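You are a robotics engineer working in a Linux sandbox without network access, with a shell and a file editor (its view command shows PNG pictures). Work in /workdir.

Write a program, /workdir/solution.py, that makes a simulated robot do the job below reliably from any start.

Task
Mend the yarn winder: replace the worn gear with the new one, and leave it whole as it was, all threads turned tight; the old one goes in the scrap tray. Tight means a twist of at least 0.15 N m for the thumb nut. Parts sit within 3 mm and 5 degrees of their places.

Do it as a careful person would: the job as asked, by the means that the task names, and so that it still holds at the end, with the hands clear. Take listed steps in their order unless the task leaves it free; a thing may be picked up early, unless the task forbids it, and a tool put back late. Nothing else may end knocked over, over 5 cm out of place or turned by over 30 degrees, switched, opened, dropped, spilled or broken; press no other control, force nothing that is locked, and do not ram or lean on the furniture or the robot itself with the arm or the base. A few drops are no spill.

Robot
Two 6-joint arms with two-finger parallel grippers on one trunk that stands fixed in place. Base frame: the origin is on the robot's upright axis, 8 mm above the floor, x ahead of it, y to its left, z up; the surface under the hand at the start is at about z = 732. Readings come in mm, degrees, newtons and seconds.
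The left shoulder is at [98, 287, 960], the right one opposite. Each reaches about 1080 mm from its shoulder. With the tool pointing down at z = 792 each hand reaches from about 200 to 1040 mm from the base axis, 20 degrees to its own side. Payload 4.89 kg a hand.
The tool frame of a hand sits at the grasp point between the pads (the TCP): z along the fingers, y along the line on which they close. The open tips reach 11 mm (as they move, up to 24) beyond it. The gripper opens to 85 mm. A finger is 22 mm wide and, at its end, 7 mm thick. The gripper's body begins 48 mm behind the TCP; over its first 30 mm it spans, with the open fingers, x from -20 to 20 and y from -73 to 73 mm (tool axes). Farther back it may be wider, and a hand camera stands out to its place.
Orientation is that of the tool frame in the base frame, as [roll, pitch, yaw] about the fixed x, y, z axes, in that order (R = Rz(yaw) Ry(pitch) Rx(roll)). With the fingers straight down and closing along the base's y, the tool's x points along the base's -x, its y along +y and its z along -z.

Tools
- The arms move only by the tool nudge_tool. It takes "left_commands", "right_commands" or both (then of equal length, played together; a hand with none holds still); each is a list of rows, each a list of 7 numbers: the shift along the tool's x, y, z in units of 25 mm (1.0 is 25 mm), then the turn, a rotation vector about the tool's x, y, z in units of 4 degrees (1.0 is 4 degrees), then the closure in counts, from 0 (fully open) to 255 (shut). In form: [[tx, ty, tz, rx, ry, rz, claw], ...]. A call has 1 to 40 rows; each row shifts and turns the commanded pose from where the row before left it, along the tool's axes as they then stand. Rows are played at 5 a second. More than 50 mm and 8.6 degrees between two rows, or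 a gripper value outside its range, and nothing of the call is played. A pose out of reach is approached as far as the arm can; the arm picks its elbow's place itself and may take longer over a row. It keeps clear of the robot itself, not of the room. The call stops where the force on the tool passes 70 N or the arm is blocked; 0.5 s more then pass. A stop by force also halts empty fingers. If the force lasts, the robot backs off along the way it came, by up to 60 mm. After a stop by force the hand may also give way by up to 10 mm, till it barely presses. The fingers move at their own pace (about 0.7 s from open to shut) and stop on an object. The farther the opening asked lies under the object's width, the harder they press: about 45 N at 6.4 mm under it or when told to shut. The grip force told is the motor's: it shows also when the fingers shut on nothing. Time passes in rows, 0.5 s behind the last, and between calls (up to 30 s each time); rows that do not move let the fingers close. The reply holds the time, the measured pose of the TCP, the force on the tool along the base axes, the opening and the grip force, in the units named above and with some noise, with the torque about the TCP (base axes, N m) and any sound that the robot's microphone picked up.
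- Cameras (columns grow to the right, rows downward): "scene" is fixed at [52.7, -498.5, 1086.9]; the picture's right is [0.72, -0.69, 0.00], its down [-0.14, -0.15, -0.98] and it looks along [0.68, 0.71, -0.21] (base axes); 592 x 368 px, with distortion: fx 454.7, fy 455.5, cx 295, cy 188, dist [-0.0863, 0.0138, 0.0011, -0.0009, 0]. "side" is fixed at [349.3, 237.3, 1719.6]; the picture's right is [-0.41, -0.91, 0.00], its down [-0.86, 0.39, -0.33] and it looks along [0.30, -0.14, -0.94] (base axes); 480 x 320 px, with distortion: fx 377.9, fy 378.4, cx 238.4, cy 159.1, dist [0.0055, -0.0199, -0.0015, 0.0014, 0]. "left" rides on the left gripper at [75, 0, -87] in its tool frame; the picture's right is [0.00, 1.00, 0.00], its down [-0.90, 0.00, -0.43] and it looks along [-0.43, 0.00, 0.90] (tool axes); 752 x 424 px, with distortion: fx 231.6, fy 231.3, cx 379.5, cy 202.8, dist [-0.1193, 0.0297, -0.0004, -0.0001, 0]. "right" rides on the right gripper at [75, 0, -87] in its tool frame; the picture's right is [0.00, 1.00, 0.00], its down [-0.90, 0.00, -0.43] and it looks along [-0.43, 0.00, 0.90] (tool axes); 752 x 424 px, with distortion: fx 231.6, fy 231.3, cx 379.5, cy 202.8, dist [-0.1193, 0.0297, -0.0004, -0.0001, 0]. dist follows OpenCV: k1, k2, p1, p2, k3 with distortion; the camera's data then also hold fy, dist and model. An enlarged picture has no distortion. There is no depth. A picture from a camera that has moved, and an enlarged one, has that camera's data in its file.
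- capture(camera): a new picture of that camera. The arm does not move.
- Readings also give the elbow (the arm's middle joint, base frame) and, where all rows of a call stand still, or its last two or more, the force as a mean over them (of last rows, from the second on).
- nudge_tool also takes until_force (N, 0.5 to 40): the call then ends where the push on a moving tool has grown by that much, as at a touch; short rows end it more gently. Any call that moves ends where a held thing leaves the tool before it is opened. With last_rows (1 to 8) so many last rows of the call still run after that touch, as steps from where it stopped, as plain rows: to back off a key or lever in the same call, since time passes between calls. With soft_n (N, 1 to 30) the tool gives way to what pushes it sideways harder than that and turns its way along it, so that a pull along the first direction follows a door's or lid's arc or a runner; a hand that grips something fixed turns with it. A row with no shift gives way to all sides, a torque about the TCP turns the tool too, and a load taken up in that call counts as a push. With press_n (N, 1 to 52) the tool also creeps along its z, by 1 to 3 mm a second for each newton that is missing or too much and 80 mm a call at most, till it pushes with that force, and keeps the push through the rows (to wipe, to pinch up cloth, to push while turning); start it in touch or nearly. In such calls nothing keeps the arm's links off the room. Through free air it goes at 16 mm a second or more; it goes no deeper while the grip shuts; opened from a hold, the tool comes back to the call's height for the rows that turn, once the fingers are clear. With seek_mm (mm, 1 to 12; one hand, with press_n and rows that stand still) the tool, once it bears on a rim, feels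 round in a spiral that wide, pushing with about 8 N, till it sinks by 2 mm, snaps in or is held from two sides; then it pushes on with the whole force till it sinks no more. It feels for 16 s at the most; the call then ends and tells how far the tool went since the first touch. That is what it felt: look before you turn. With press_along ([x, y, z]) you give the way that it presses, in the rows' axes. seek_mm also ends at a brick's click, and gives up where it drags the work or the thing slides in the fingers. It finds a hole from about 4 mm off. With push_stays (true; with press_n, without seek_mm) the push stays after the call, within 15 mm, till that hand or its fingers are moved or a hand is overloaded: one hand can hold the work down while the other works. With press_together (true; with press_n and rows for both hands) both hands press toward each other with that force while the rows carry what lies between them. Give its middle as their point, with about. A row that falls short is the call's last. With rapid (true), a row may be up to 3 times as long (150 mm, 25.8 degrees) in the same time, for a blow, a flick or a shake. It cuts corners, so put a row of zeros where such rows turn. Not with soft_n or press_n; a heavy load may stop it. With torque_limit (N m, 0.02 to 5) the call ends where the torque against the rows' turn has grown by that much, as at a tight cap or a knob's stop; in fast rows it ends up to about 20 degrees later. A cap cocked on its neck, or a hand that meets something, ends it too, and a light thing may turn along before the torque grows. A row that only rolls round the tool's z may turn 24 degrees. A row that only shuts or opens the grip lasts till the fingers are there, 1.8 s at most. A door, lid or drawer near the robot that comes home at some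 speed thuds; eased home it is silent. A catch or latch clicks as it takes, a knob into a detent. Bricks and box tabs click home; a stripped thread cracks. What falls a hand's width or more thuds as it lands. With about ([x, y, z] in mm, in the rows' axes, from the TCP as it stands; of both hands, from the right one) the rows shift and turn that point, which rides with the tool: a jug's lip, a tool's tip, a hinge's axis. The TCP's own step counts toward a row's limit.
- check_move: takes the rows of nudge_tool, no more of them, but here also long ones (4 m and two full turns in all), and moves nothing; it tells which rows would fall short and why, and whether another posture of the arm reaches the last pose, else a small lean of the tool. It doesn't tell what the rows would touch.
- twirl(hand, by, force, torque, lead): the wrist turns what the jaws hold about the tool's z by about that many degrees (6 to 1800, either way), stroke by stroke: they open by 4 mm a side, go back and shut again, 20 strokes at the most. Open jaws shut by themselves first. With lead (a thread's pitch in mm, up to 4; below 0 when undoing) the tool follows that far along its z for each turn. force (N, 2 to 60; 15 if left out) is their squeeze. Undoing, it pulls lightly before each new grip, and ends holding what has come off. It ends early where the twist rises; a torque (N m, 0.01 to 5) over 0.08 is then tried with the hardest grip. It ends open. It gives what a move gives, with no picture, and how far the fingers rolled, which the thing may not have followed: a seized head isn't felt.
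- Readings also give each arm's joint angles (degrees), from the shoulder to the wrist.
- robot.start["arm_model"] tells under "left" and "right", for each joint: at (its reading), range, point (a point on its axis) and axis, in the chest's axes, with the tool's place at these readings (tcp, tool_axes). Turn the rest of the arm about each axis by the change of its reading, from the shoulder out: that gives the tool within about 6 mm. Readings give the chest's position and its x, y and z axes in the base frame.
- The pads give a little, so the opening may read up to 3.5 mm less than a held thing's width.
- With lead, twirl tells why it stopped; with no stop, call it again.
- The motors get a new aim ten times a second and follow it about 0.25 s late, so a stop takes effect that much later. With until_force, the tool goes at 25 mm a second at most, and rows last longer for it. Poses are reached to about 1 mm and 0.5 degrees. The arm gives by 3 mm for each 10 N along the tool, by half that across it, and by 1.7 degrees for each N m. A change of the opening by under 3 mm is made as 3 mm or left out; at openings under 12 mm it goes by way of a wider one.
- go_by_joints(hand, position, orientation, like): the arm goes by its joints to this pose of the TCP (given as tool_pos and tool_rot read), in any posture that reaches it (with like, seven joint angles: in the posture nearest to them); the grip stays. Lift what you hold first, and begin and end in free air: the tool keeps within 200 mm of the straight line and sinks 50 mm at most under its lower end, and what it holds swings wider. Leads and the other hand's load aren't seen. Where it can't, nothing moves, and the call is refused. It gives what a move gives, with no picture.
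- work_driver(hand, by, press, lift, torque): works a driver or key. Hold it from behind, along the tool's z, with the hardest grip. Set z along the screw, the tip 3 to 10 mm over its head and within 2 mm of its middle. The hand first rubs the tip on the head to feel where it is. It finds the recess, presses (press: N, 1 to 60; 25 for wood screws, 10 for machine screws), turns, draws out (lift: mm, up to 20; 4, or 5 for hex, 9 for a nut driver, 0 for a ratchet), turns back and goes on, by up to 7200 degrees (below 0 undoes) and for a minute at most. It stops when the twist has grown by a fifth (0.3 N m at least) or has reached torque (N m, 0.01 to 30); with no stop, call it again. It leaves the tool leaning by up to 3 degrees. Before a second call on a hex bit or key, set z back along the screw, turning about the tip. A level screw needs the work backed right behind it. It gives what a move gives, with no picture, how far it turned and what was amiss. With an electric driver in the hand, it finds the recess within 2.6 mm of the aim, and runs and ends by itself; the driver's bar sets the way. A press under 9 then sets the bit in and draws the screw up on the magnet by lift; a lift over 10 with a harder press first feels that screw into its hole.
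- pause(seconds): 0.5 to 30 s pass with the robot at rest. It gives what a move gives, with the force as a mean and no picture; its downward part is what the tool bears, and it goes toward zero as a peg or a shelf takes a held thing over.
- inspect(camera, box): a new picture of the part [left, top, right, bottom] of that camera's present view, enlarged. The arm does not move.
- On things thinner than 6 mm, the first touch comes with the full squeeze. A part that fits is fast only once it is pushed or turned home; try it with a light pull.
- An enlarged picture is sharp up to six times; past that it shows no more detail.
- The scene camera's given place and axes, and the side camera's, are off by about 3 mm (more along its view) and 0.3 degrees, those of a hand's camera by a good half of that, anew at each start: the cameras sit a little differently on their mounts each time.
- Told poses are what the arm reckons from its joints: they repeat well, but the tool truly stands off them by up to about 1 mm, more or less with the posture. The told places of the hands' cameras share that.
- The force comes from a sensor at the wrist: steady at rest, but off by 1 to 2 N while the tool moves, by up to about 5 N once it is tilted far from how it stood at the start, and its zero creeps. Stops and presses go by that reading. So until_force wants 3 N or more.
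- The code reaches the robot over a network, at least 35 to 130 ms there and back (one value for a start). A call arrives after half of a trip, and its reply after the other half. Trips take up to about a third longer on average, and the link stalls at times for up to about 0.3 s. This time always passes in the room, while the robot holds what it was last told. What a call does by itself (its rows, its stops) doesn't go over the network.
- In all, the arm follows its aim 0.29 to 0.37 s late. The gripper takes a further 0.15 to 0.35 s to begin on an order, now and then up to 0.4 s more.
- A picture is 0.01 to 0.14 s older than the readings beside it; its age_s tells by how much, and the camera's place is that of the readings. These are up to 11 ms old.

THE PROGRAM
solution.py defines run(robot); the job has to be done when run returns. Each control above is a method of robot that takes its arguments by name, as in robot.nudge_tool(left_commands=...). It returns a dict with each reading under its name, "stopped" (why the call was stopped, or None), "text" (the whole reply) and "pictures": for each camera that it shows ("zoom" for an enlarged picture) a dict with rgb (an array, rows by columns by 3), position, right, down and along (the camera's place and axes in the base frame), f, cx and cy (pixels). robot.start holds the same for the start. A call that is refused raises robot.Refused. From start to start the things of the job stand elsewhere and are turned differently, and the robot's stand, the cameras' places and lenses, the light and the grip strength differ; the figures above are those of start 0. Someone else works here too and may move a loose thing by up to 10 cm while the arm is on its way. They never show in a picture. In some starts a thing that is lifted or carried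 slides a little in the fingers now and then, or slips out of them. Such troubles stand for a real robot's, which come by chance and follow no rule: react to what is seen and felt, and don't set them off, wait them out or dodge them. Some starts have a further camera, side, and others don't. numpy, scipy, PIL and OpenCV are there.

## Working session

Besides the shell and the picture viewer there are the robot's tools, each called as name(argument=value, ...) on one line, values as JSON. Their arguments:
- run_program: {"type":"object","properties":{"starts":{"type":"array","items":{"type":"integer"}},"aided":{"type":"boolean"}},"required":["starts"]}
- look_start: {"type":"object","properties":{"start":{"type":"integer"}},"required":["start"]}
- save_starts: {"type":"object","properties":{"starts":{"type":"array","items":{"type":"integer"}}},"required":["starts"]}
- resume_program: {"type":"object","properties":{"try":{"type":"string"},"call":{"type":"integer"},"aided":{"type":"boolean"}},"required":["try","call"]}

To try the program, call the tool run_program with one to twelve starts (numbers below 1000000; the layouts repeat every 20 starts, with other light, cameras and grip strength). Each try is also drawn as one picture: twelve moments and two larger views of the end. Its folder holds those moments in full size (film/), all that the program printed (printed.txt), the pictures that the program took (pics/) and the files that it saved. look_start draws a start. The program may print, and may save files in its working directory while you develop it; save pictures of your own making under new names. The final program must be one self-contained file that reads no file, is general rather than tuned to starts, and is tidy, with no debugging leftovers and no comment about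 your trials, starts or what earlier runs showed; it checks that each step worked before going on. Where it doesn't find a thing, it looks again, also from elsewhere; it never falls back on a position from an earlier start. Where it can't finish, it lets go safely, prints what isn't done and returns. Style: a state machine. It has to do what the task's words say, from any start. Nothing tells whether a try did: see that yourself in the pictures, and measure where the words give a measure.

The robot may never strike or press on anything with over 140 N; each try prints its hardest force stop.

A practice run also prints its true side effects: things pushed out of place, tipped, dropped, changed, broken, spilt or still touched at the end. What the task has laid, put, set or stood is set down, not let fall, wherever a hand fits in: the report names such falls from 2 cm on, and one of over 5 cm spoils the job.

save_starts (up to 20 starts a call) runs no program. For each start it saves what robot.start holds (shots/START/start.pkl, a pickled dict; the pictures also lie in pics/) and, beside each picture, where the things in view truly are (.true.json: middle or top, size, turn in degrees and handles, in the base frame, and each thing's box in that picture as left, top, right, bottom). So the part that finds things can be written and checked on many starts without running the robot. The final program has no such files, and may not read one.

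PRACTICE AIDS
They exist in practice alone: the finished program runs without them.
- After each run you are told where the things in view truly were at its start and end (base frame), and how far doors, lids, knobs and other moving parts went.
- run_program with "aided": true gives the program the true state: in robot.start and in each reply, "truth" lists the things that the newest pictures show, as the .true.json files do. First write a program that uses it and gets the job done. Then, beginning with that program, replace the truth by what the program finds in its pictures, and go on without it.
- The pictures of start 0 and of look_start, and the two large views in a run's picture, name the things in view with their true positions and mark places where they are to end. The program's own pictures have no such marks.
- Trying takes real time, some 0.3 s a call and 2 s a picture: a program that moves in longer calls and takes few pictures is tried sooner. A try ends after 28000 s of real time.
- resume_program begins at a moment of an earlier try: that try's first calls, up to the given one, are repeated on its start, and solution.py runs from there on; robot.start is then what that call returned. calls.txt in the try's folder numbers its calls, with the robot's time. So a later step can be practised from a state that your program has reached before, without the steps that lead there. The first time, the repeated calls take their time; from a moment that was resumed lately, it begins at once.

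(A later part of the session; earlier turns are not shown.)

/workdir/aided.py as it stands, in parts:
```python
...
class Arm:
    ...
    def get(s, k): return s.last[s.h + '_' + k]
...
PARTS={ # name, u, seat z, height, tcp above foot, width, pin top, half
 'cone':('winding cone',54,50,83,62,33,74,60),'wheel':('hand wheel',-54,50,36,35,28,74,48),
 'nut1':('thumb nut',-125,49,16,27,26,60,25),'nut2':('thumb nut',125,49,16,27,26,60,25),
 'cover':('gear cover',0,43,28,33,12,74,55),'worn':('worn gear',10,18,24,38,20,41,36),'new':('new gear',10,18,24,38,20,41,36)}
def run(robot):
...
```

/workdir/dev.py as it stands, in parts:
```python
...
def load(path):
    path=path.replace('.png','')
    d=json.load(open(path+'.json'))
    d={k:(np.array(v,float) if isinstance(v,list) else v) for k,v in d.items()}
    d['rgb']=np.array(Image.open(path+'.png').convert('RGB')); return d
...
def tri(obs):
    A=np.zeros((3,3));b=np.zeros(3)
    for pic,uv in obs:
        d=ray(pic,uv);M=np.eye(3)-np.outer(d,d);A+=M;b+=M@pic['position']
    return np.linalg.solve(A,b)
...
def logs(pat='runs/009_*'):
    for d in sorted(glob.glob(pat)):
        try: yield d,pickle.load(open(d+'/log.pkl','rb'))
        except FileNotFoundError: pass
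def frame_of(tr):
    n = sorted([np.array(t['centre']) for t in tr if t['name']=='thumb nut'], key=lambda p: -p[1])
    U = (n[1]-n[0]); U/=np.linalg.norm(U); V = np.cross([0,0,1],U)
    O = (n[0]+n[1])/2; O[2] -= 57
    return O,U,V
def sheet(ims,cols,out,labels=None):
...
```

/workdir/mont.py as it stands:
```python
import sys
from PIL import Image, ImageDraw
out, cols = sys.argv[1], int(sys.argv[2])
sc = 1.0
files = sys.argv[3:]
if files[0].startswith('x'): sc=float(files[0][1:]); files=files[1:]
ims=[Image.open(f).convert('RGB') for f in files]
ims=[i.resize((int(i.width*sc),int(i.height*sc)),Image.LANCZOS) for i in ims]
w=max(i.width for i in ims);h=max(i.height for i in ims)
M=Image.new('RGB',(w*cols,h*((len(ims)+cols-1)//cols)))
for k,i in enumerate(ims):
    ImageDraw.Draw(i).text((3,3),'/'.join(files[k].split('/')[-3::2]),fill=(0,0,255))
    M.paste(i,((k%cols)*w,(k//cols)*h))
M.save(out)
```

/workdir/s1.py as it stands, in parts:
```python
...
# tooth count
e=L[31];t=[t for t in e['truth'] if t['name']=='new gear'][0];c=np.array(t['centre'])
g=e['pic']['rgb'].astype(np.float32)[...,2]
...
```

View /workdir/pics/a.png

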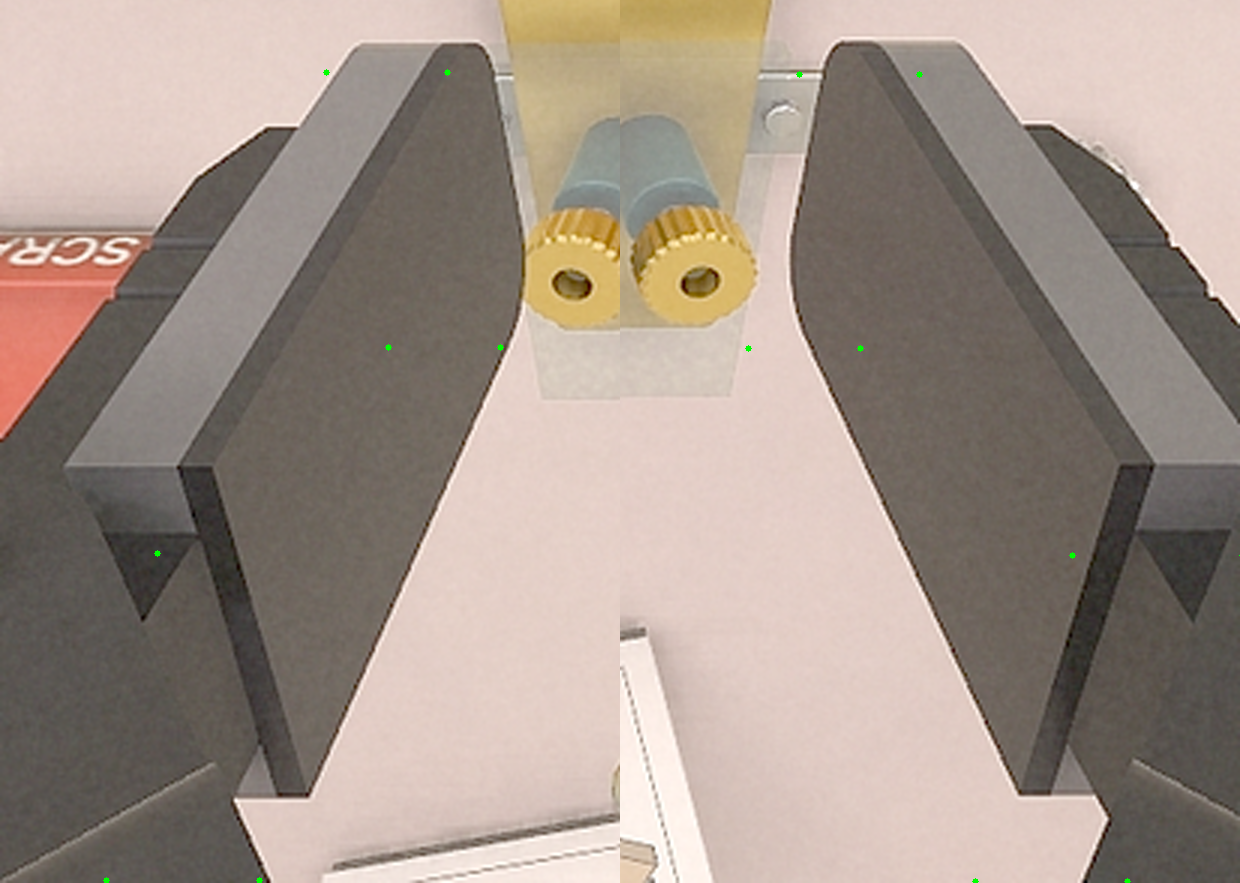

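```bash
cd /workdir && cat > vis.py <<'E'
import numpy as np, cv2
from scipy.spatial.transform import Rotation
UP = np.array([0.0, 0.0, 1.0])

def turn(rotvec_deg):
    return Rotation.from_rotvec(rotvec_deg, degrees=True).as_matrix()

class Pose:
    def __init__(self, p, R=np.eye(3)):
        self.p, self.R = np.array(p, float), np.array(R, float)
    def __call__(self, local):
        return np.asarray(local, float) @ self.R.T + self.p
    def __matmul__(self, other):
        return Pose(self(other.p), self.R @ other.R)
    @property
    def inv(self):
        return Pose(-self.R.T @ self.p, self.R.T)
    @property
    def yaw(self):
        return np.degrees(np.arctan2(self.R[1, 0], self.R[0, 0]))
    @property
    def tilt(self):
        return np.degrees(np.arccos(np.clip(self.R[2, 2], -1, 1)))

def upright(p, yaw=0.0):
    return Pose(p, turn(UP * yaw))

class Shape:
    def __init__(self):
        self.points, self.tangents = np.zeros((0, 3)), np.zeros((0, 3))
        self.rounds, self.blocks, self.flanks = [], [], []
    def edge(self, points, tangents):
        self.points = np.vstack([self.points, points])
        self.tangents = np.vstack([self.tangents, np.broadcast_to(tangents, np.shape(points))])
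        return self
    def line(self, a, b, n):
        a, b = np.array(a, float), np.array(b, float)
        return self.edge(a + np.outer((np.arange(n) + .5) / n, b - a), (b - a) / np.linalg.norm(b - a))
    def ring(self, r, z, n, x=0, y=0):
        c, s = np.cos(2 * np.pi * np.arange(n) / n), np.sin(2 * np.pi * np.arange(n) / n)
        return self.edge(np.c_[x + r * c, y + r * s, np.full(n, z)], np.c_[-s, c, 0 * c])
    def round(self, r0, z0, r1, z1, n=0, x=0, y=0):
        self.rounds.append((x, y, r0, z0, r1, z1, n))
        return self
    def block(self, low, high):
        self.blocks.append((np.minimum(low, high), np.maximum(low, high)))
        return self
    def add(self, other, at):
        self.edge(other.points + at, other.tangents)
        self.rounds += [(x + at[0], y + at[1], r0, z0 + at[2], r1, z1 + at[2], n) for x, y, r0, z0, r1, z1, n in other.rounds]
        self.blocks += [(low + at, high + at) for low, high in other.blocks]
        return self
    def holds(self, q, grow=0.0):
        inside = np.zeros(q.shape[:-1], bool)
        for x, y, r0, z0, r1, z1, _ in self.rounds:
            r = np.interp(q[..., 2], (z0, z1), (r0, r1)) + grow
            inside |= (q[..., 2] > z0 - grow) & (q[..., 2] < z1 + grow) & ((q[..., 0] - x) ** 2 + (q[..., 1] - y) ** 2 < r * r)
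        for low, high in self.blocks:
            inside |= ((q > low - grow) & (q < high + grow)).all(-1)
        return inside
    def hides(self, points, eye):
        way = eye - points
        way /= np.linalg.norm(way, axis=1, keepdims=True)
        return self.holds(points[:, None] + way[:, None] * SIGHT[:, None], -0.3).any(1)
    def outline(self, eye):
        rims = Shape().edge(self.points, self.tangents)
        for x, y, r0, z0, r1, z1, n in self.rounds:
            at_eye = r0 + (r1 - r0) * (eye[2] - z0) / (z1 - z0)
            away = np.hypot(eye[0] - x, eye[1] - y)
            if n and abs(at_eye) < away:
                for side in (-1, 1):
                    a = np.arctan2(eye[1] - y, eye[0] - x) + side * np.arccos(at_eye / away)
                    rims.line((x + r0 * np.cos(a), y + r0 * np.sin(a), z0), (x + r1 * np.cos(a), y + r1 * np.sin(a), z1), n)
        return rims.points, rims.tangents, ~self.hides(rims.points, eye)
SIGHT = np.r_[1:10, 10:40:2, 40:200:5].astype(float)

def tip_reach(width):
    return np.sqrt(57.15 ** 2 - (width / 2 - 6.2) ** 2) - 33.15

def hand_shape(width):
    tip, s = tip_reach(width), Shape()
    for side in (-1, 1):
        s.block((-12.5, side * (width / 2 - 1.5), tip - 38), (12.5, side * (width / 2 + 9), tip + 1.5))
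        s.block((-9, side * (width / 2 + 5), tip - 38), (9, side * (width / 2 + 18), tip))
        s.block((-14, side * (width / 2 + 2), tip - 60), (14, side * (width / 2 + 30), tip - 28))
        s.block((-20, side * 15, -60), (20, side * 73, tip - 50))
    return s.block((-38, -45, -140), (38, 45, -60))

class Picture:
    def __init__(self, raw, tool=None, width=None, offset=np.zeros(3)):
        self.rgb = np.asarray(raw["rgb"], np.uint8)
        self.eye = np.array(raw["position"], float) + (tool.R @ offset if tool else 0)
        self.axes = np.array([raw["right"], raw["down"], raw["along"]], float)
        self.f = np.array([raw["f"], raw.get("fy", raw["f"])], float)
        self.c = np.array([raw["cx"], raw["cy"]], float)
        self.dist = raw.get("dist")
        self.size = np.array(self.rgb.shape[1::-1])
        self.tool, self.hand = tool, None if width is None else hand_shape(width)
        self.lab = cv2.cvtColor(self.rgb.astype(np.float32) / 255, cv2.COLOR_RGB2Lab)
        soft = cv2.GaussianBlur(self.lab, (0, 0), 1.0)
        self.gx, self.gy = cv2.Sobel(soft, -1, 1, 0) / 8, cv2.Sobel(soft, -1, 0, 1) / 8
        self.grain = max(0.15, np.sqrt(np.quantile((self.gx ** 2 + self.gy ** 2).sum(2), 0.4)))
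    def pixel(self, P):
        q = (P - self.eye) @ self.axes.T
        xy = q[..., :2] / np.maximum(q[..., 2:], 1.0)
        if self.dist is not None:
            k1, k2, p1, p2, k3 = self.dist
            x, y = xy[..., 0], xy[..., 1]
            r2 = x * x + y * y
            g = 1 + r2 * (k1 + r2 * (k2 + r2 * k3))
            xy = np.stack([x * g + 2 * p1 * x * y + p2 * (r2 + 2 * x * x), y * g + p1 * (r2 + 2 * y * y) + 2 * p2 * x * y], -1)
        return xy * self.f + self.c
    def scale(self, P):
        return self.f[0] / ((P - self.eye) @ self.axes[2])
    def shows(self, P):
        uv = self.pixel(P)
        seen = ((uv > 3) & (uv < self.size - 4)).all(1)
        if self.hand:
            seen &= ~self.hand.hides(self.tool.inv(P), self.tool.inv(self.eye))
        return seen
    def sample(self, image, uv):
        flat = uv.reshape(-1, uv.shape[-2], 2).astype(np.float32)
        out = np.vstack([cv2.remap(image, flat[i:i + 30000], None, cv2.INTER_LINEAR) for i in range(0, len(flat), 30000)])
        return out.reshape(uv.shape[:-1] + image.shape[2:])
    def normals(self, P, T):
        uv = self.pixel(P)
        t = self.pixel(P + 0.1 * T) - uv
        return uv, t[..., ::-1] * (1, -1) / (np.linalg.norm(t, axis=-1, keepdims=True) + 1e-9)
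    def visible(self, shape, pose):
        P, T, free = shape.outline(pose.inv(self.eye))
        P, T = pose(P[free]), T[free] @ pose.R.T
        seen = self.shows(P)
        return P[seen], T[seen], seen.mean()
    def grain_field(self, blur):
        """Edge direction (as the doubled angle), near unit length on any clear edge."""
        xx, yy, xy = (self.gx ** 2).sum(2), (self.gy ** 2).sum(2), (self.gx * self.gy).sum(2)
        J = cv2.GaussianBlur(np.dstack([xx - yy, 2 * xy, xx + yy]), (0, 0), blur)
        return J[..., :2] / (J[..., 2:] + (3 * self.grain) ** 2)
    def edges_near(self, P, T, reach):
        """Signed distance in pixels from each model point to the edge next to it, and a weight."""
        uv, n = self.normals(P, T)
        steps = np.linspace(-1.3 * reach, 1.3 * reach, 2 * int(np.clip(2.6 * reach, 5, 25)) + 1)
        at = uv[:, None] + n[:, None] * steps[:, None]
        along = n[:, None, ::-1] * (1, -1)
        gx = sum(self.sample(self.gx, at + k * along) for k in (-1.5, 0, 1.5)) / 3
        gy = sum(self.sample(self.gy, at + k * along) for k in (-1.5, 0, 1.5)) / 3
        g = np.linalg.norm(gx * n[:, None, :1] + gy * n[:, None, 1:], axis=2) / self.grain
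        a, b, c = g[:, :-2], g[:, 1:-1], g[:, 2:]
        merit = (b >= a) * (b > c) * np.sqrt(b) * b * b / (b * b + 9) * np.exp(-(steps[1:-1] / reach) ** 2)
        k, i = merit.argmax(1), np.arange(len(P))
        a, b, c = a[i, k], b[i, k], c[i, k]
        shift = steps[k + 1] + (steps[1] - steps[0]) * np.clip(0.5 * (c - a) / np.maximum(2 * b - a - c, 1e-6), -1, 1)
        return n, shift, (merit[i, k] > 0) * np.clip((b - 1.5) / 2.5, 0, 1)

def moved(pose, x, about):
    R = turn(x[3:])
    return Pose(about + R @ (pose.p - about) + x[:3], R @ pose.R)

def fit(pictures, shape, pose, slack, reaches=(3, 2, 2, 1.2, 1.2, 0.7, 0.7, 0.5), frame=np.eye(3)):
    """slack: prior spread of shift (mm) and turn (degrees) along the axes of frame."""
    total = np.zeros(6)
    B = np.kron(np.eye(2), frame) * np.array(slack, float)
    score = 0
    for reach in reaches:
        A, r, w, seen = [], [], [], []
        for pic in pictures:
            P, T, share = pic.visible(shape, pose)
            if len(P) < 8: continue
            px = max(1.5, reach * pic.scale(pose.p))
            n, shift, weight = pic.edges_near(P, T, px)
            uv = pic.pixel(P)
            G = np.stack([((pic.pixel(P + 0.1 * e) - uv) * n).sum(1) * 10 for e in np.eye(3)], 1)
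            A.append(np.c_[G, np.radians(np.cross(P - pose.p, G))] @ B / px); r.append(shift / px); w.append(weight); seen.append(share)
        if not A: return pose, 0.0
        A, r, w = np.vstack(A), np.concatenate(r), np.concatenate(w)
        x = np.zeros(6)
        for soft in (1.0, 0.6, 0.4, 0.3):
            k = w / (1 + ((r - A @ x) / soft) ** 2) ** 2
            x = np.linalg.solve(A.T * k @ A + np.eye(6), A.T @ (k * r) - total)
        total += x
        pose = moved(pose, B @ x, pose.p)
        score = np.mean(w * (abs(r - A @ x) < 0.7)) * min(1, 2 * max(seen))
    return pose, score
E
cat > dv.py <<'E'
from dev import *
from vis import *
def draw(pic,shape,pose,im=None,col=(0,255,0),S=1):
    if im is None: im=cv2.resize(pic.rgb,None,fx=S,fy=S,interpolation=cv2.INTER_CUBIC) if S!=1 else pic.rgb.copy()
    P,T,_=pic.visible(shape,pose)
    for u,v in (pic.pixel(P)+.5)*S-.5: cv2.circle(im,(int(round(u*16)),int(round(v*16))),16,col,-1,cv2.LINE_AA,4)
    return im
NAMES={'cone':'winding cone','wheel':'hand wheel','nut1':'thumb nut','nut2':'thumb nut','cover':'gear cover','worn':'worn gear','new':'new gear'}
def true_pose(e,key):
    c=[t for t in e['truth'] if t['name']==NAMES[key] and 'centre' in t]
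    if not c: return None
    t=min(c,key=lambda t:np.linalg.norm(np.array(t['centre'])-e['aim']))
    if t['tilt']>1 or np.linalg.norm(np.array(t['centre'])-e['aim'])>30: return None
    return upright(np.array(t['centre'])-UP*t['size'][2]/2,t['yaw'])
def bundle(items,make,th0,sig,free,rounds=(2.5,2,1.5,1,1,.7,.5,.5),slack=None):
    """items: list of [pic,pose]; optimises shared shape parameters with per item poses"""
    keys=list(th0); th=np.array([th0[k] for k in keys],float); t0=th.copy(); sg=np.array([sig.get(k,2.) for k in keys])
    mk=lambda t: make(**dict(zip(keys,t)))
    tot=[np.zeros(6) for _ in items]
    for reach in rounds:
        n=len(th);N=n+6*len(items);H=np.eye(N);b=np.r_[-(th-t0)/sg,-np.concatenate(tot)];res=[]
        sh=mk(th); shs=[mk(th+.01*e) for e in np.eye(n)]
        for j,(pic,pose) in enumerate(items):
            eye=pose.inv(pic.eye);P,T,fr=sh.outline(eye);fr&=pic.shows(pose(P));P,T=pose(P[fr]),T[fr]@pose.R.T
            if len(P)<5: continue
            px=max(1.5,reach*pic.scale(pose.p));nn,s,w=pic.edges_near(P,T,px);uv=pic.pixel(P)
            G=np.stack([((pic.pixel(P+.1*e)-uv)*nn).sum(1)*10 for e in np.eye(3)],1)
            A=np.c_[np.stack([((pose(q.outline(eye)[0][fr])-P)*G).sum(1)*100 for q in shs],1)*sg,np.c_[G,np.radians(np.cross(P-pose.p,G))]*free]/px
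            k=w/(1+(s/px/.7)**2)**2;ix=np.r_[:n,n+6*j:n+6*j+6]
            H[np.ix_(ix,ix)]+=A.T*k@A;b[ix]+=A.T@(k*s/px);res.append(np.mean(w*(abs(s/px)<.7)))
        x=np.linalg.solve(H,b);th+=x[:n]*sg
        for j,it in enumerate(items): d=x[n+6*j:n+6*j+6];tot[j]+=d;it[1]=moved(it[1],d*free,it[1].p)
    print({k:round(float(v),2) for k,v in zip(keys,th)},'score',np.round(np.quantile(res,[0,.1,.5]),2))
    return mk(th),np.array(tot)*free
E
cat > f1.py <<'E'
from dv import *
def fingers(h,tip,zr,t,cx,g):
    s=Shape()
    for d in(-1,1):
        s.line((-5,d*h,tip),(7,d*h,tip),8).line((-11,d*h,zr+2),(-11,d*h,tip-6),16)
        s.line((11,d*(h+t),zr+2),(11,d*(h+t),tip-5),12).line((11,d*(h+2.5),zr),(11,d*(h+t-1),zr),5)
        s.line((11,d*(h+g),zr+2),(11,d*(h+g),tip-5),8)
        s.line((-11,d*(h+.5),zr),(-11,d*(h+3),zr),4).line((cx,d*(h+1),tip-1.5),(cx,d*(h+t-1),tip-1.5),8)
    return s
items=[];lab=[]
for d,L in logs():
    for e in L:
        if e['tag']=='fingers':
            tool=Pose(e['p'],e['R']);pic=Picture(e['pic'])
            pose,sc=fit([pic],fingers(42.5,11,-21,7,10.5,1.7),tool,(3,3,3,0,0,0),(5,4,3,3,2,2,1.5))
            items.append([pic,pose]);lab.append((d,e['hand'],tool,e['w'],pic.grain))
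sh,tot=bundle(items,fingers,dict(h=42.5,tip=11,zr=-21,t=7,cx=10.5,g=1.7),dict(h=.001,tip=.001),np.array([5,5,5,0,0,0]))
off=[]
for (pic,pose),l in zip(items,lab):
    pose,sc=fit([pic],sh,l[2],(3,3,3,0,0,0),(5,4,3,2,1.2,.7,.5))
    p2,s2=fit([pic],sh,pose,(3,3,3,.3,.3,.3),(.7,.5,.3,.3))
    off.append(-l[2].inv(pose.p));print(l[0],l[1],l[3],np.round(off[-1],2),round(sc,2),round(l[4],2),np.round(-l[2].inv(p2.p),2),np.round(Rotation.from_matrix((l[2].inv@p2).R).as_rotvec(degrees=True),2))
print(np.mean(off,0),np.std(off,0))
sheet([draw(p,sh,q) for p,q in items[:8]],2,'pics/a.png')
E
python3 f1.py
```

```text
{'h': 42.5, 'tip': 11.0, 'zr': -22.88, 't': 6.45, 'cx': 9.53, 'g': 1.43} score [0.48 0.8  0.86]
runs/009_start1 right 85.3 [ 0.94 -1.8  -1.66] 0.84 0.36 [ 0.94 -1.86 -1.76] [-0.1   0.01  0.11]
runs/009_start1 left 85.3 [-2.05 -2.03 -0.82] 0.86 0.26 [-2.05 -2.03 -0.84] [ 0.06 -0.04  0.  ]
runs/009_start10 right 85.2 [ 1.09 -0.5  -0.08] 0.85 0.39 [ 1.08 -0.51 -0.09] [-0.05  0.04  0.01]
runs/009_start10 left 85.2 [-2.48 -0.97  2.35] 0.76 0.24 [-2.5  -0.95  2.37] [ 0.04  0.09 -0.01]
runs/009_start13 right 85.2 [ 0.51 -2.01  3.12] 0.86 0.21 [ 0.51 -2.04  3.12] [-0.07 -0.03  0.06]
runs/009_start13 left 85.2 [-3.53 -2.26  1.75] 0.75 0.4 [-3.55 -2.24  1.74] [ 0.06  0.13 -0.04]
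runs/009_start17 right 85.1 [-1.91 -1.55  5.88] 0.94 0.44 [-1.93 -1.55  5.94] [-0.04  0.08 -0.02]
runs/009_start17 left 85.1 [-3.52  0.88  0.47] 0.85 0.53 [-3.53  0.89  0.48] [ 0.06  0.04 -0.  ]
runs/009_start2 right 85.2 [-1.01  0.7   3.89] 0.85 0.43 [-1.01  0.77  4.12] [ 0.19 -0.05 -0.09]
runs/009_start2 left 85.2 [ 0.86 -1.07  0.41] 0.86 0.23 [ 0.85 -0.99  0.32] [ 0.21  0.06 -0.12]
runs/009_start3 right 85.3 [ 0.7  -1.49  6.14] 0.93 0.27 [ 0.71 -1.47  6.2 ] [ 0.08 -0.06 -0.05]
runs/009_start3 left 85.3 [-3.43 -0.67  2.21] 0.68 0.38 [-3.45 -0.59  2.48] [ 0.15  0.07 -0.13]
runs/009_start4 right 85.2 [ 1.12 -0.77  4.32] 0.91 0.39 [ 1.13 -0.74  4.36] [-0.04 -0.05 -0.07]
runs/009_start4 left 85.2 [-1.1  -1.37 -0.05] 0.76 0.34 [-1.11 -1.38 -0.05] [-0.02  0.03  0.01]
runs/009_start9 right 85.2 [-1.52 -0.08  2.63] 0.85 0.34 [-1.51 -0.13  2.65] [-0.11 -0.08  0.08]
runs/009_start9 left 85.2 [ 0.44 -1.05 -1.55] 0.48 0.25 [ 0.42 -1.06 -1.48] [-0.11 -0.01  0.06]
[-0.92965903 -1.00303264  1.81257366] [1.70126533 0.89012163 2.37049351]
```

View /workdir/pics/a.png

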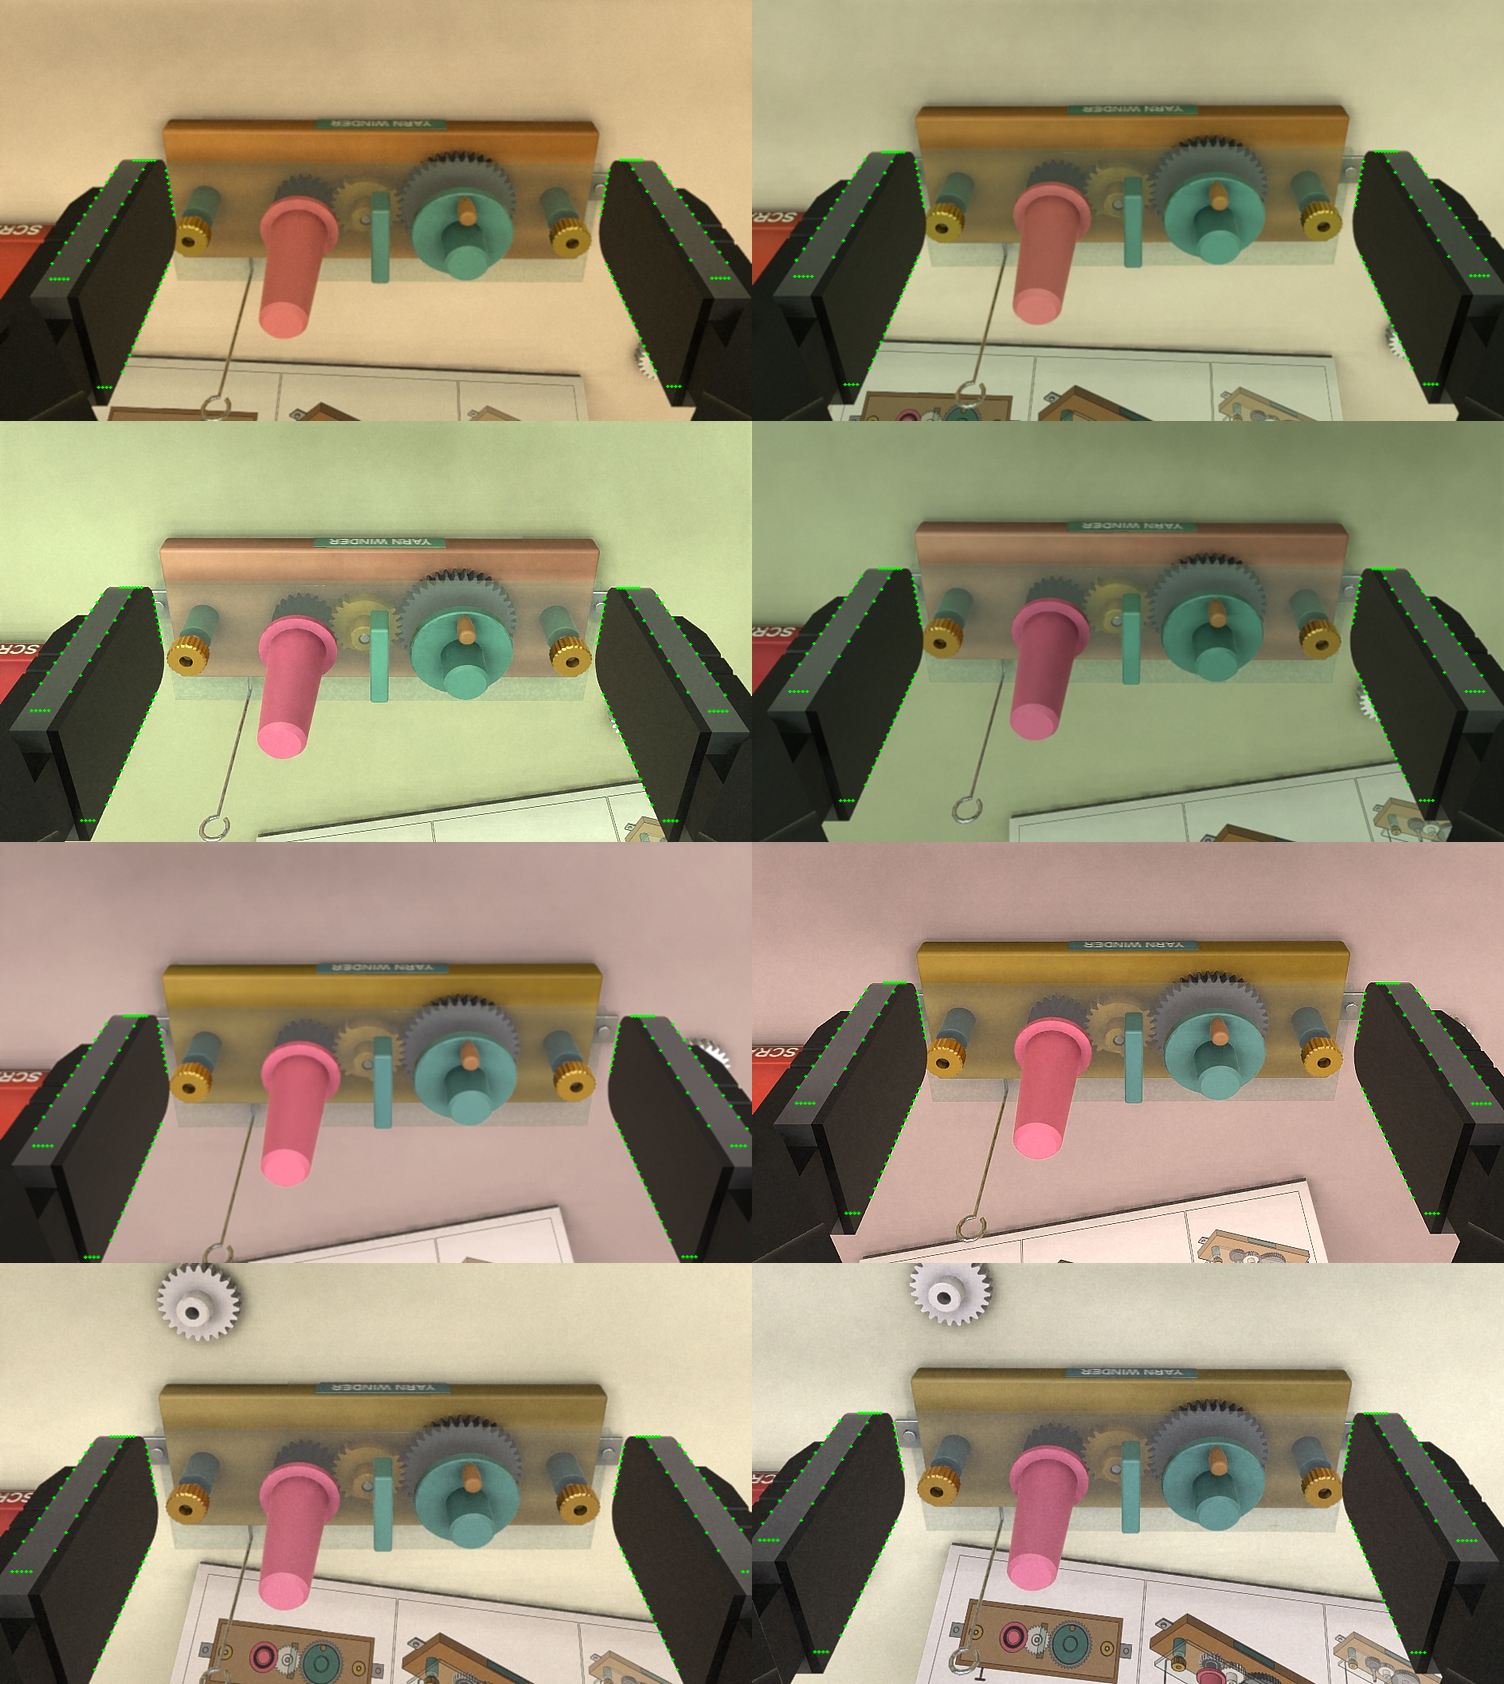

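```bash
cd /workdir && sed -i 's/-21,7,10.5,1.7/-25.7,6.5,9.5,1.45/; s/zr=-21,t=7,cx=10.5,g=1.7/zr=-25.7,t=6.5,cx=9.5,g=1.45/' f1.py && echo "pickle.dump({(l[0],l[1]):o for l,o in zip(lab,off)},open('off.pkl','wb'))" >> f1.py && python3 f1.py
cat > f2.py <<'E'
from dv import *
import sys
OFF=pickle.load(open('off.pkl','rb'))
def cone(rf,zf,r0,r1,z1,r2):
    return Shape().round(rf,0,rf,zf).round(r0,zf,r1,z1,14).round(r1,z1,r2,83).ring(rf,zf,48).ring(rf,0,24).ring(r0,zf,16).ring(r1,z1,32).ring(r2,83,16)
def wheel(rf,zf,rh,z1,r2,yp,rp,zp):
    return Shape().round(rf,0,rf,zf).round(rh,8,rh,z1,6).round(rh,z1,r2,36).ring(rf,zf,64).ring(rf,1,24).ring(rh,z1,24).ring(r2,36,24).round(rp-1,8,rp,zp,3,0,yp).ring(rp,zp,16,0,yp)
def nut(r,zk,z1,rb):
    return Shape().round(8.5,0,8.5,zk).round(r,zk,r,z1,3).round(r,z1,r-1,16).ring(r,zk,37).ring(r,z1,37).ring(rb,16,32)
def gear(rh,zd,z1,r2,rb):
    return Shape().round(19.5,0,19.5,zd).round(rh,zd,rh,z1,4).round(rh,z1,r2,24).ring(rh,zd,16).ring(rh,z1,24).ring(r2,24,16).ring(rb,24,32)
def cover(a,b,zt,zp,V):
    s=Shape().block((-a,-b,zp),(a,b,zt))
    for d in(-1,1):
        s.line((d*a,-b+2,zt),(d*a,b-2,zt),20).line((-a+2,d*b,zt),(a-2,d*b,zt),8).line((-a+2,d*b,zp),(a-2,d*b,zp),8).line((d*a,-b+2,zp),(d*a,b-2,zp),12)
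        for c in(-1,1): s.line((d*a,c*b,zp),(d*a,c*b,zt-2),4)
        s.line((-140,d*V,6),(140,d*V,6),16).line((d*143,-45,6),(d*143,45,6),6)
    return s
M={'cone':(cone,dict(rf=26,zf=5,r0=19,r1=13.5,z1=80,r2=11.5)),'wheel':(wheel,dict(rf=34,zf=7,rh=14,z1=34,r2=12.3,yp=-25,rp=6,zp=24)),
'nut':(nut,dict(r=12.6,zk=6,z1=15,rb=4.25)),'new':(gear,dict(rh=10,zd=12,z1=23,r2=9,rb=4.4)),'cover':(cover,dict(a=6,b=35,zt=27,zp=6,V=48))}
for name in sys.argv[1:]:
    make,th=M[name];items=[];lab=[]
    for d,L in logs():
        if d.endswith(('t10','t4')): L=L[:18]
        for e in L:
            t=e['tag'].split()
            if len(t)==2 and t[0] in('hover','placed','down') and t[1].startswith(name) and len(items)<64 and (name!='nut' or t[0]=='hover'):
                tp=true_pose(e,t[1])
                if tp is None: continue
                pic=Picture(e['pic'],Pose(e['p'],e['R']),e['w'],OFF[d,e['hand']]); del pic.lab
                pose,sc=fit([pic],make(**th),tp,(2,2,0,0,0,0),(3,2,1.5))
                items.append([pic,pose]);lab.append((d,e['hand'],e['tag'],tp))
    sh,tot=bundle(items,make,th,{},np.array([2,2,.05,0,0,1.*(name in('wheel','cover'))]),(1.5,1.5,1,1,.7,.5,.5))
    E=[];S=[]
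    for (pic,pose),l in zip(items,lab):
        p,sc=fit([pic],sh,l[3],(3,3,3,0,0,3.*(name in('wheel','cover'))))
        E.append(pic.tool.R.T@(p.p-l[3].p));S.append(sc)
    E=np.array(E);print(name,len(E),'mean',E.mean(0).round(2),'sd',E.std(0).round(2),'score',np.quantile(S,[0,.1,.5]).round(2))
    for k in sorted(set(l[:2] for l in lab)): print('   ',k,E[[l[:2]==k for l in lab]].mean(0).round(2))
    sheet([draw(p,sh,q)[:,180:-180] for p,q in items[::5][:8]],4,f'pics/{name}.png')
E
python3 f2.py nut new cone wheel cover; python3 mont.py pics/a.png 1 pics/nut.png pics/new.png; python3 mont.py pics/b.png 1 pics/cone.png pics/wheel.png
```

```text
{'h': 42.5, 'tip': 11.0, 'zr': -26.36, 't': 6.46, 'cx': 9.51, 'g': 1.44} score [0.93 0.97 1.  ]
runs/009_start1 right 85.3 [ 0.95 -1.79 -1.72] 1.0 0.36 [ 0.92 -1.86 -1.73] [-0.09  0.15  0.12]
runs/009_start1 left 85.3 [-2.04 -2.04 -0.89] 1.0 0.26 [-2.05 -2.04 -0.86] [ 0.06 -0.02  0.01]
runs/009_start10 right 85.2 [ 1.1  -0.5  -0.03] 1.0 0.39 [ 1.07 -0.51 -0.02] [-0.05  0.18  0.02]
runs/009_start10 left 85.2 [-2.47 -0.96 -1.09] 1.0 0.24 [-2.49 -0.95 -1.07] [ 0.05  0.04 -0.01]
runs/009_start13 right 85.2 [ 0.52 -2.01  3.03] 1.0 0.21 [ 0.51 -2.04  3.11] [-0.07 -0.01  0.06]
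runs/009_start13 left 85.2 [-3.53 -2.25 -1.73] 1.0 0.4 [-3.56 -2.2  -1.78] [ 0.08  0.16 -0.09]
runs/009_start17 right 85.1 [-1.9  -1.55  5.87] 1.0 0.44 [-1.92 -1.55  5.94] [-0.03  0.13 -0.03]
runs/009_start17 left 85.1 [-3.51  0.88  0.44] 1.0 0.53 [-3.53  0.88  0.46] [0.06 0.12 0.  ]
runs/009_start2 right 85.2 [-1.    0.69  3.84] 0.99 0.43 [-1.01  0.76  4.11] [ 0.2  -0.02 -0.09]
runs/009_start2 left 85.2 [ 0.88 -1.07  0.19] 0.96 0.23 [ 0.85 -0.99  0.4 ] [ 0.23  0.21 -0.12]
runs/009_start3 right 85.3 [ 0.71 -1.5   6.21] 1.0 0.27 [ 0.71 -1.47  6.19] [ 0.09 -0.04 -0.05]
runs/009_start3 left 85.3 [-3.42 -0.66 -0.9 ] 0.98 0.38 [-3.45 -0.54 -1.  ] [ 0.19  0.14 -0.18]
runs/009_start4 right 85.2 [ 1.13 -0.76  4.32] 1.0 0.39 [ 1.13 -0.74  4.34] [-0.05 -0.04 -0.06]
runs/009_start4 left 85.2 [-1.08 -1.37 -3.49] 1.0 0.34 [-1.07 -1.38 -3.47] [-0.02 -0.09  0.02]
runs/009_start9 right 85.2 [-1.51 -0.08  2.67] 1.0 0.34 [-1.5  -0.14  2.64] [-0.12 -0.07  0.09]
runs/009_start9 left 85.2 [-2.99 -3.59 -1.78] 1.0 0.25 [-3.   -3.57 -1.8 ] [-0.11  0.04 -0.06]
[-1.13618431 -1.1595865   0.93357399] [1.73298185 1.08780469 2.88341729]
{'r': 12.78, 'zk': 6.37, 'z1': 14.85, 'rb': 4.33} score [0.9  0.91 0.94]
nut 27 mean [-0.14  0.02 -0.06] sd [0.59 0.39 0.5 ] score [0.87 0.91 0.95]
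    ('runs/009_start1', 'left') [-0.22 -0.31  0.1 ]
    ('runs/009_start1', 'right') [ 0.28 -0.05  0.23]
    ('runs/009_start10', 'right') [ 0.83 -0.25  0.2 ]
    ('runs/009_start13', 'right') [-0.3   0.13  0.28]
    ('runs/009_start17', 'right') [ 0.01  0.12 -0.24]
    ('runs/009_start2', 'left') [ 1.13 -0.13  0.79]
    ('runs/009_start2', 'right') [-0.28  0.52 -0.88]
    ('runs/009_start3', 'left') [-0.05  0.15  0.25]
    ('runs/009_start3', 'right') [-0.24  0.12 -0.59]
    ('runs/009_start4', 'right') [-0.38  0.43 -0.01]
    ('runs/009_start9', 'left') [-0.72 -0.53 -0.03]
    ('runs/009_start9', 'right') [-1.16  0.14 -0.8 ]
{'rh': 9.96, 'zd': 10.03, 'z1': 22.96, 'r2': 8.96, 'rb': 4.28} score [0.74 0.82 0.91]
new 18 mean [ 0.22 -0.23  0.07] sd [0.64 0.56 0.59] score [0.73 0.82 0.9 ]
    ('runs/009_start1', 'left') [-0.28 -1.1  -0.3 ]
    ('runs/009_start13', 'right') [ 0.02  0.   -0.06]
    ('runs/009_start17', 'right') [ 0.01 -0.07 -0.5 ]
    ('runs/009_start2', 'left') [1.33 0.22 0.32]
    ('runs/009_start3', 'left') [0.54 0.32 1.19]
    ('runs/009_start9', 'left') [-0.32 -0.79 -0.22]
{'rf': 26.13, 'zf': 3.06, 'r0': 19.13, 'r1': 13.71, 'z1': 79.71, 'r2': 11.03} score [0.54 0.77 0.81]
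cone 33 mean [-0.38 -0.07  0.08] sd [0.77 0.39 0.59] score [0.77 0.79 0.82]
    ('runs/009_start1', 'right') [-0.35 -0.34  0.69]
    ('runs/009_start10', 'right') [ 0.5   0.24 -0.15]
    ('runs/009_start13', 'right') [-0.81 -0.05 -0.08]
    ('runs/009_start17', 'right') [-0.16 -0.17  0.28]
    ('runs/009_start2', 'left') [1.39 0.28 0.28]
    ('runs/009_start3', 'left') [-0.46  0.3   1.36]
    ('runs/009_start4', 'right') [-0.96  0.31 -0.28]
    ('runs/009_start9', 'left') [-1.19 -0.55 -0.69]
{'rf': 33.83, 'zf': 6.83, 'rh': 13.96, 'z1': 34.01, 'r2': 11.93, 'yp': -26.68, 'rp': 5.88, 'zp': 27.9} score [0.58 0.78 0.82]
wheel 42 mean [0.15 0.02 0.02] sd [0.69 0.48 0.42] score [0.61 0.78 0.82]
    ('runs/009_start1', 'left') [-0.25 -0.47 -0.09]
    ('runs/009_start10', 'right') [ 0.76  0.18 -0.04]
    ('runs/009_start13', 'right') [ 0.21  0.18 -0.02]
    ('runs/009_start17', 'right') [-0.07  0.15 -0.49]
    ('runs/009_start2', 'left') [1.42 0.32 0.32]
    ('runs/009_start3', 'left') [0.14 0.44 0.3 ]
    ('runs/009_start4', 'left') [-0.39  0.2   0.86]
    ('runs/009_start9', 'left') [-0.58 -0.66 -0.32]
{'a': 5.9, 'b': 35.11, 'zt': 25.09, 'zp': 6.02, 'V': 47.88} score [0.57 0.59 0.66]
cover 34 mean [ 0.36 -0.07  0.64] sd [0.74 0.49 1.15] score [0.5  0.59 0.68]
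    ('runs/009_start1', 'right') [ 0.19 -0.45  1.22]
    ('runs/009_start13', 'right') [ 0.15 -0.05  0.8 ]
    ('runs/009_start17', 'right') [0.28 0.39 0.5 ]
    ('runs/009_start2', 'left') [1.39 0.1  0.31]
    ('runs/009_start3', 'left') [-0.04  0.18  1.  ]
    ('runs/009_start9', 'left') [-0.31 -0.71  0.28]
```

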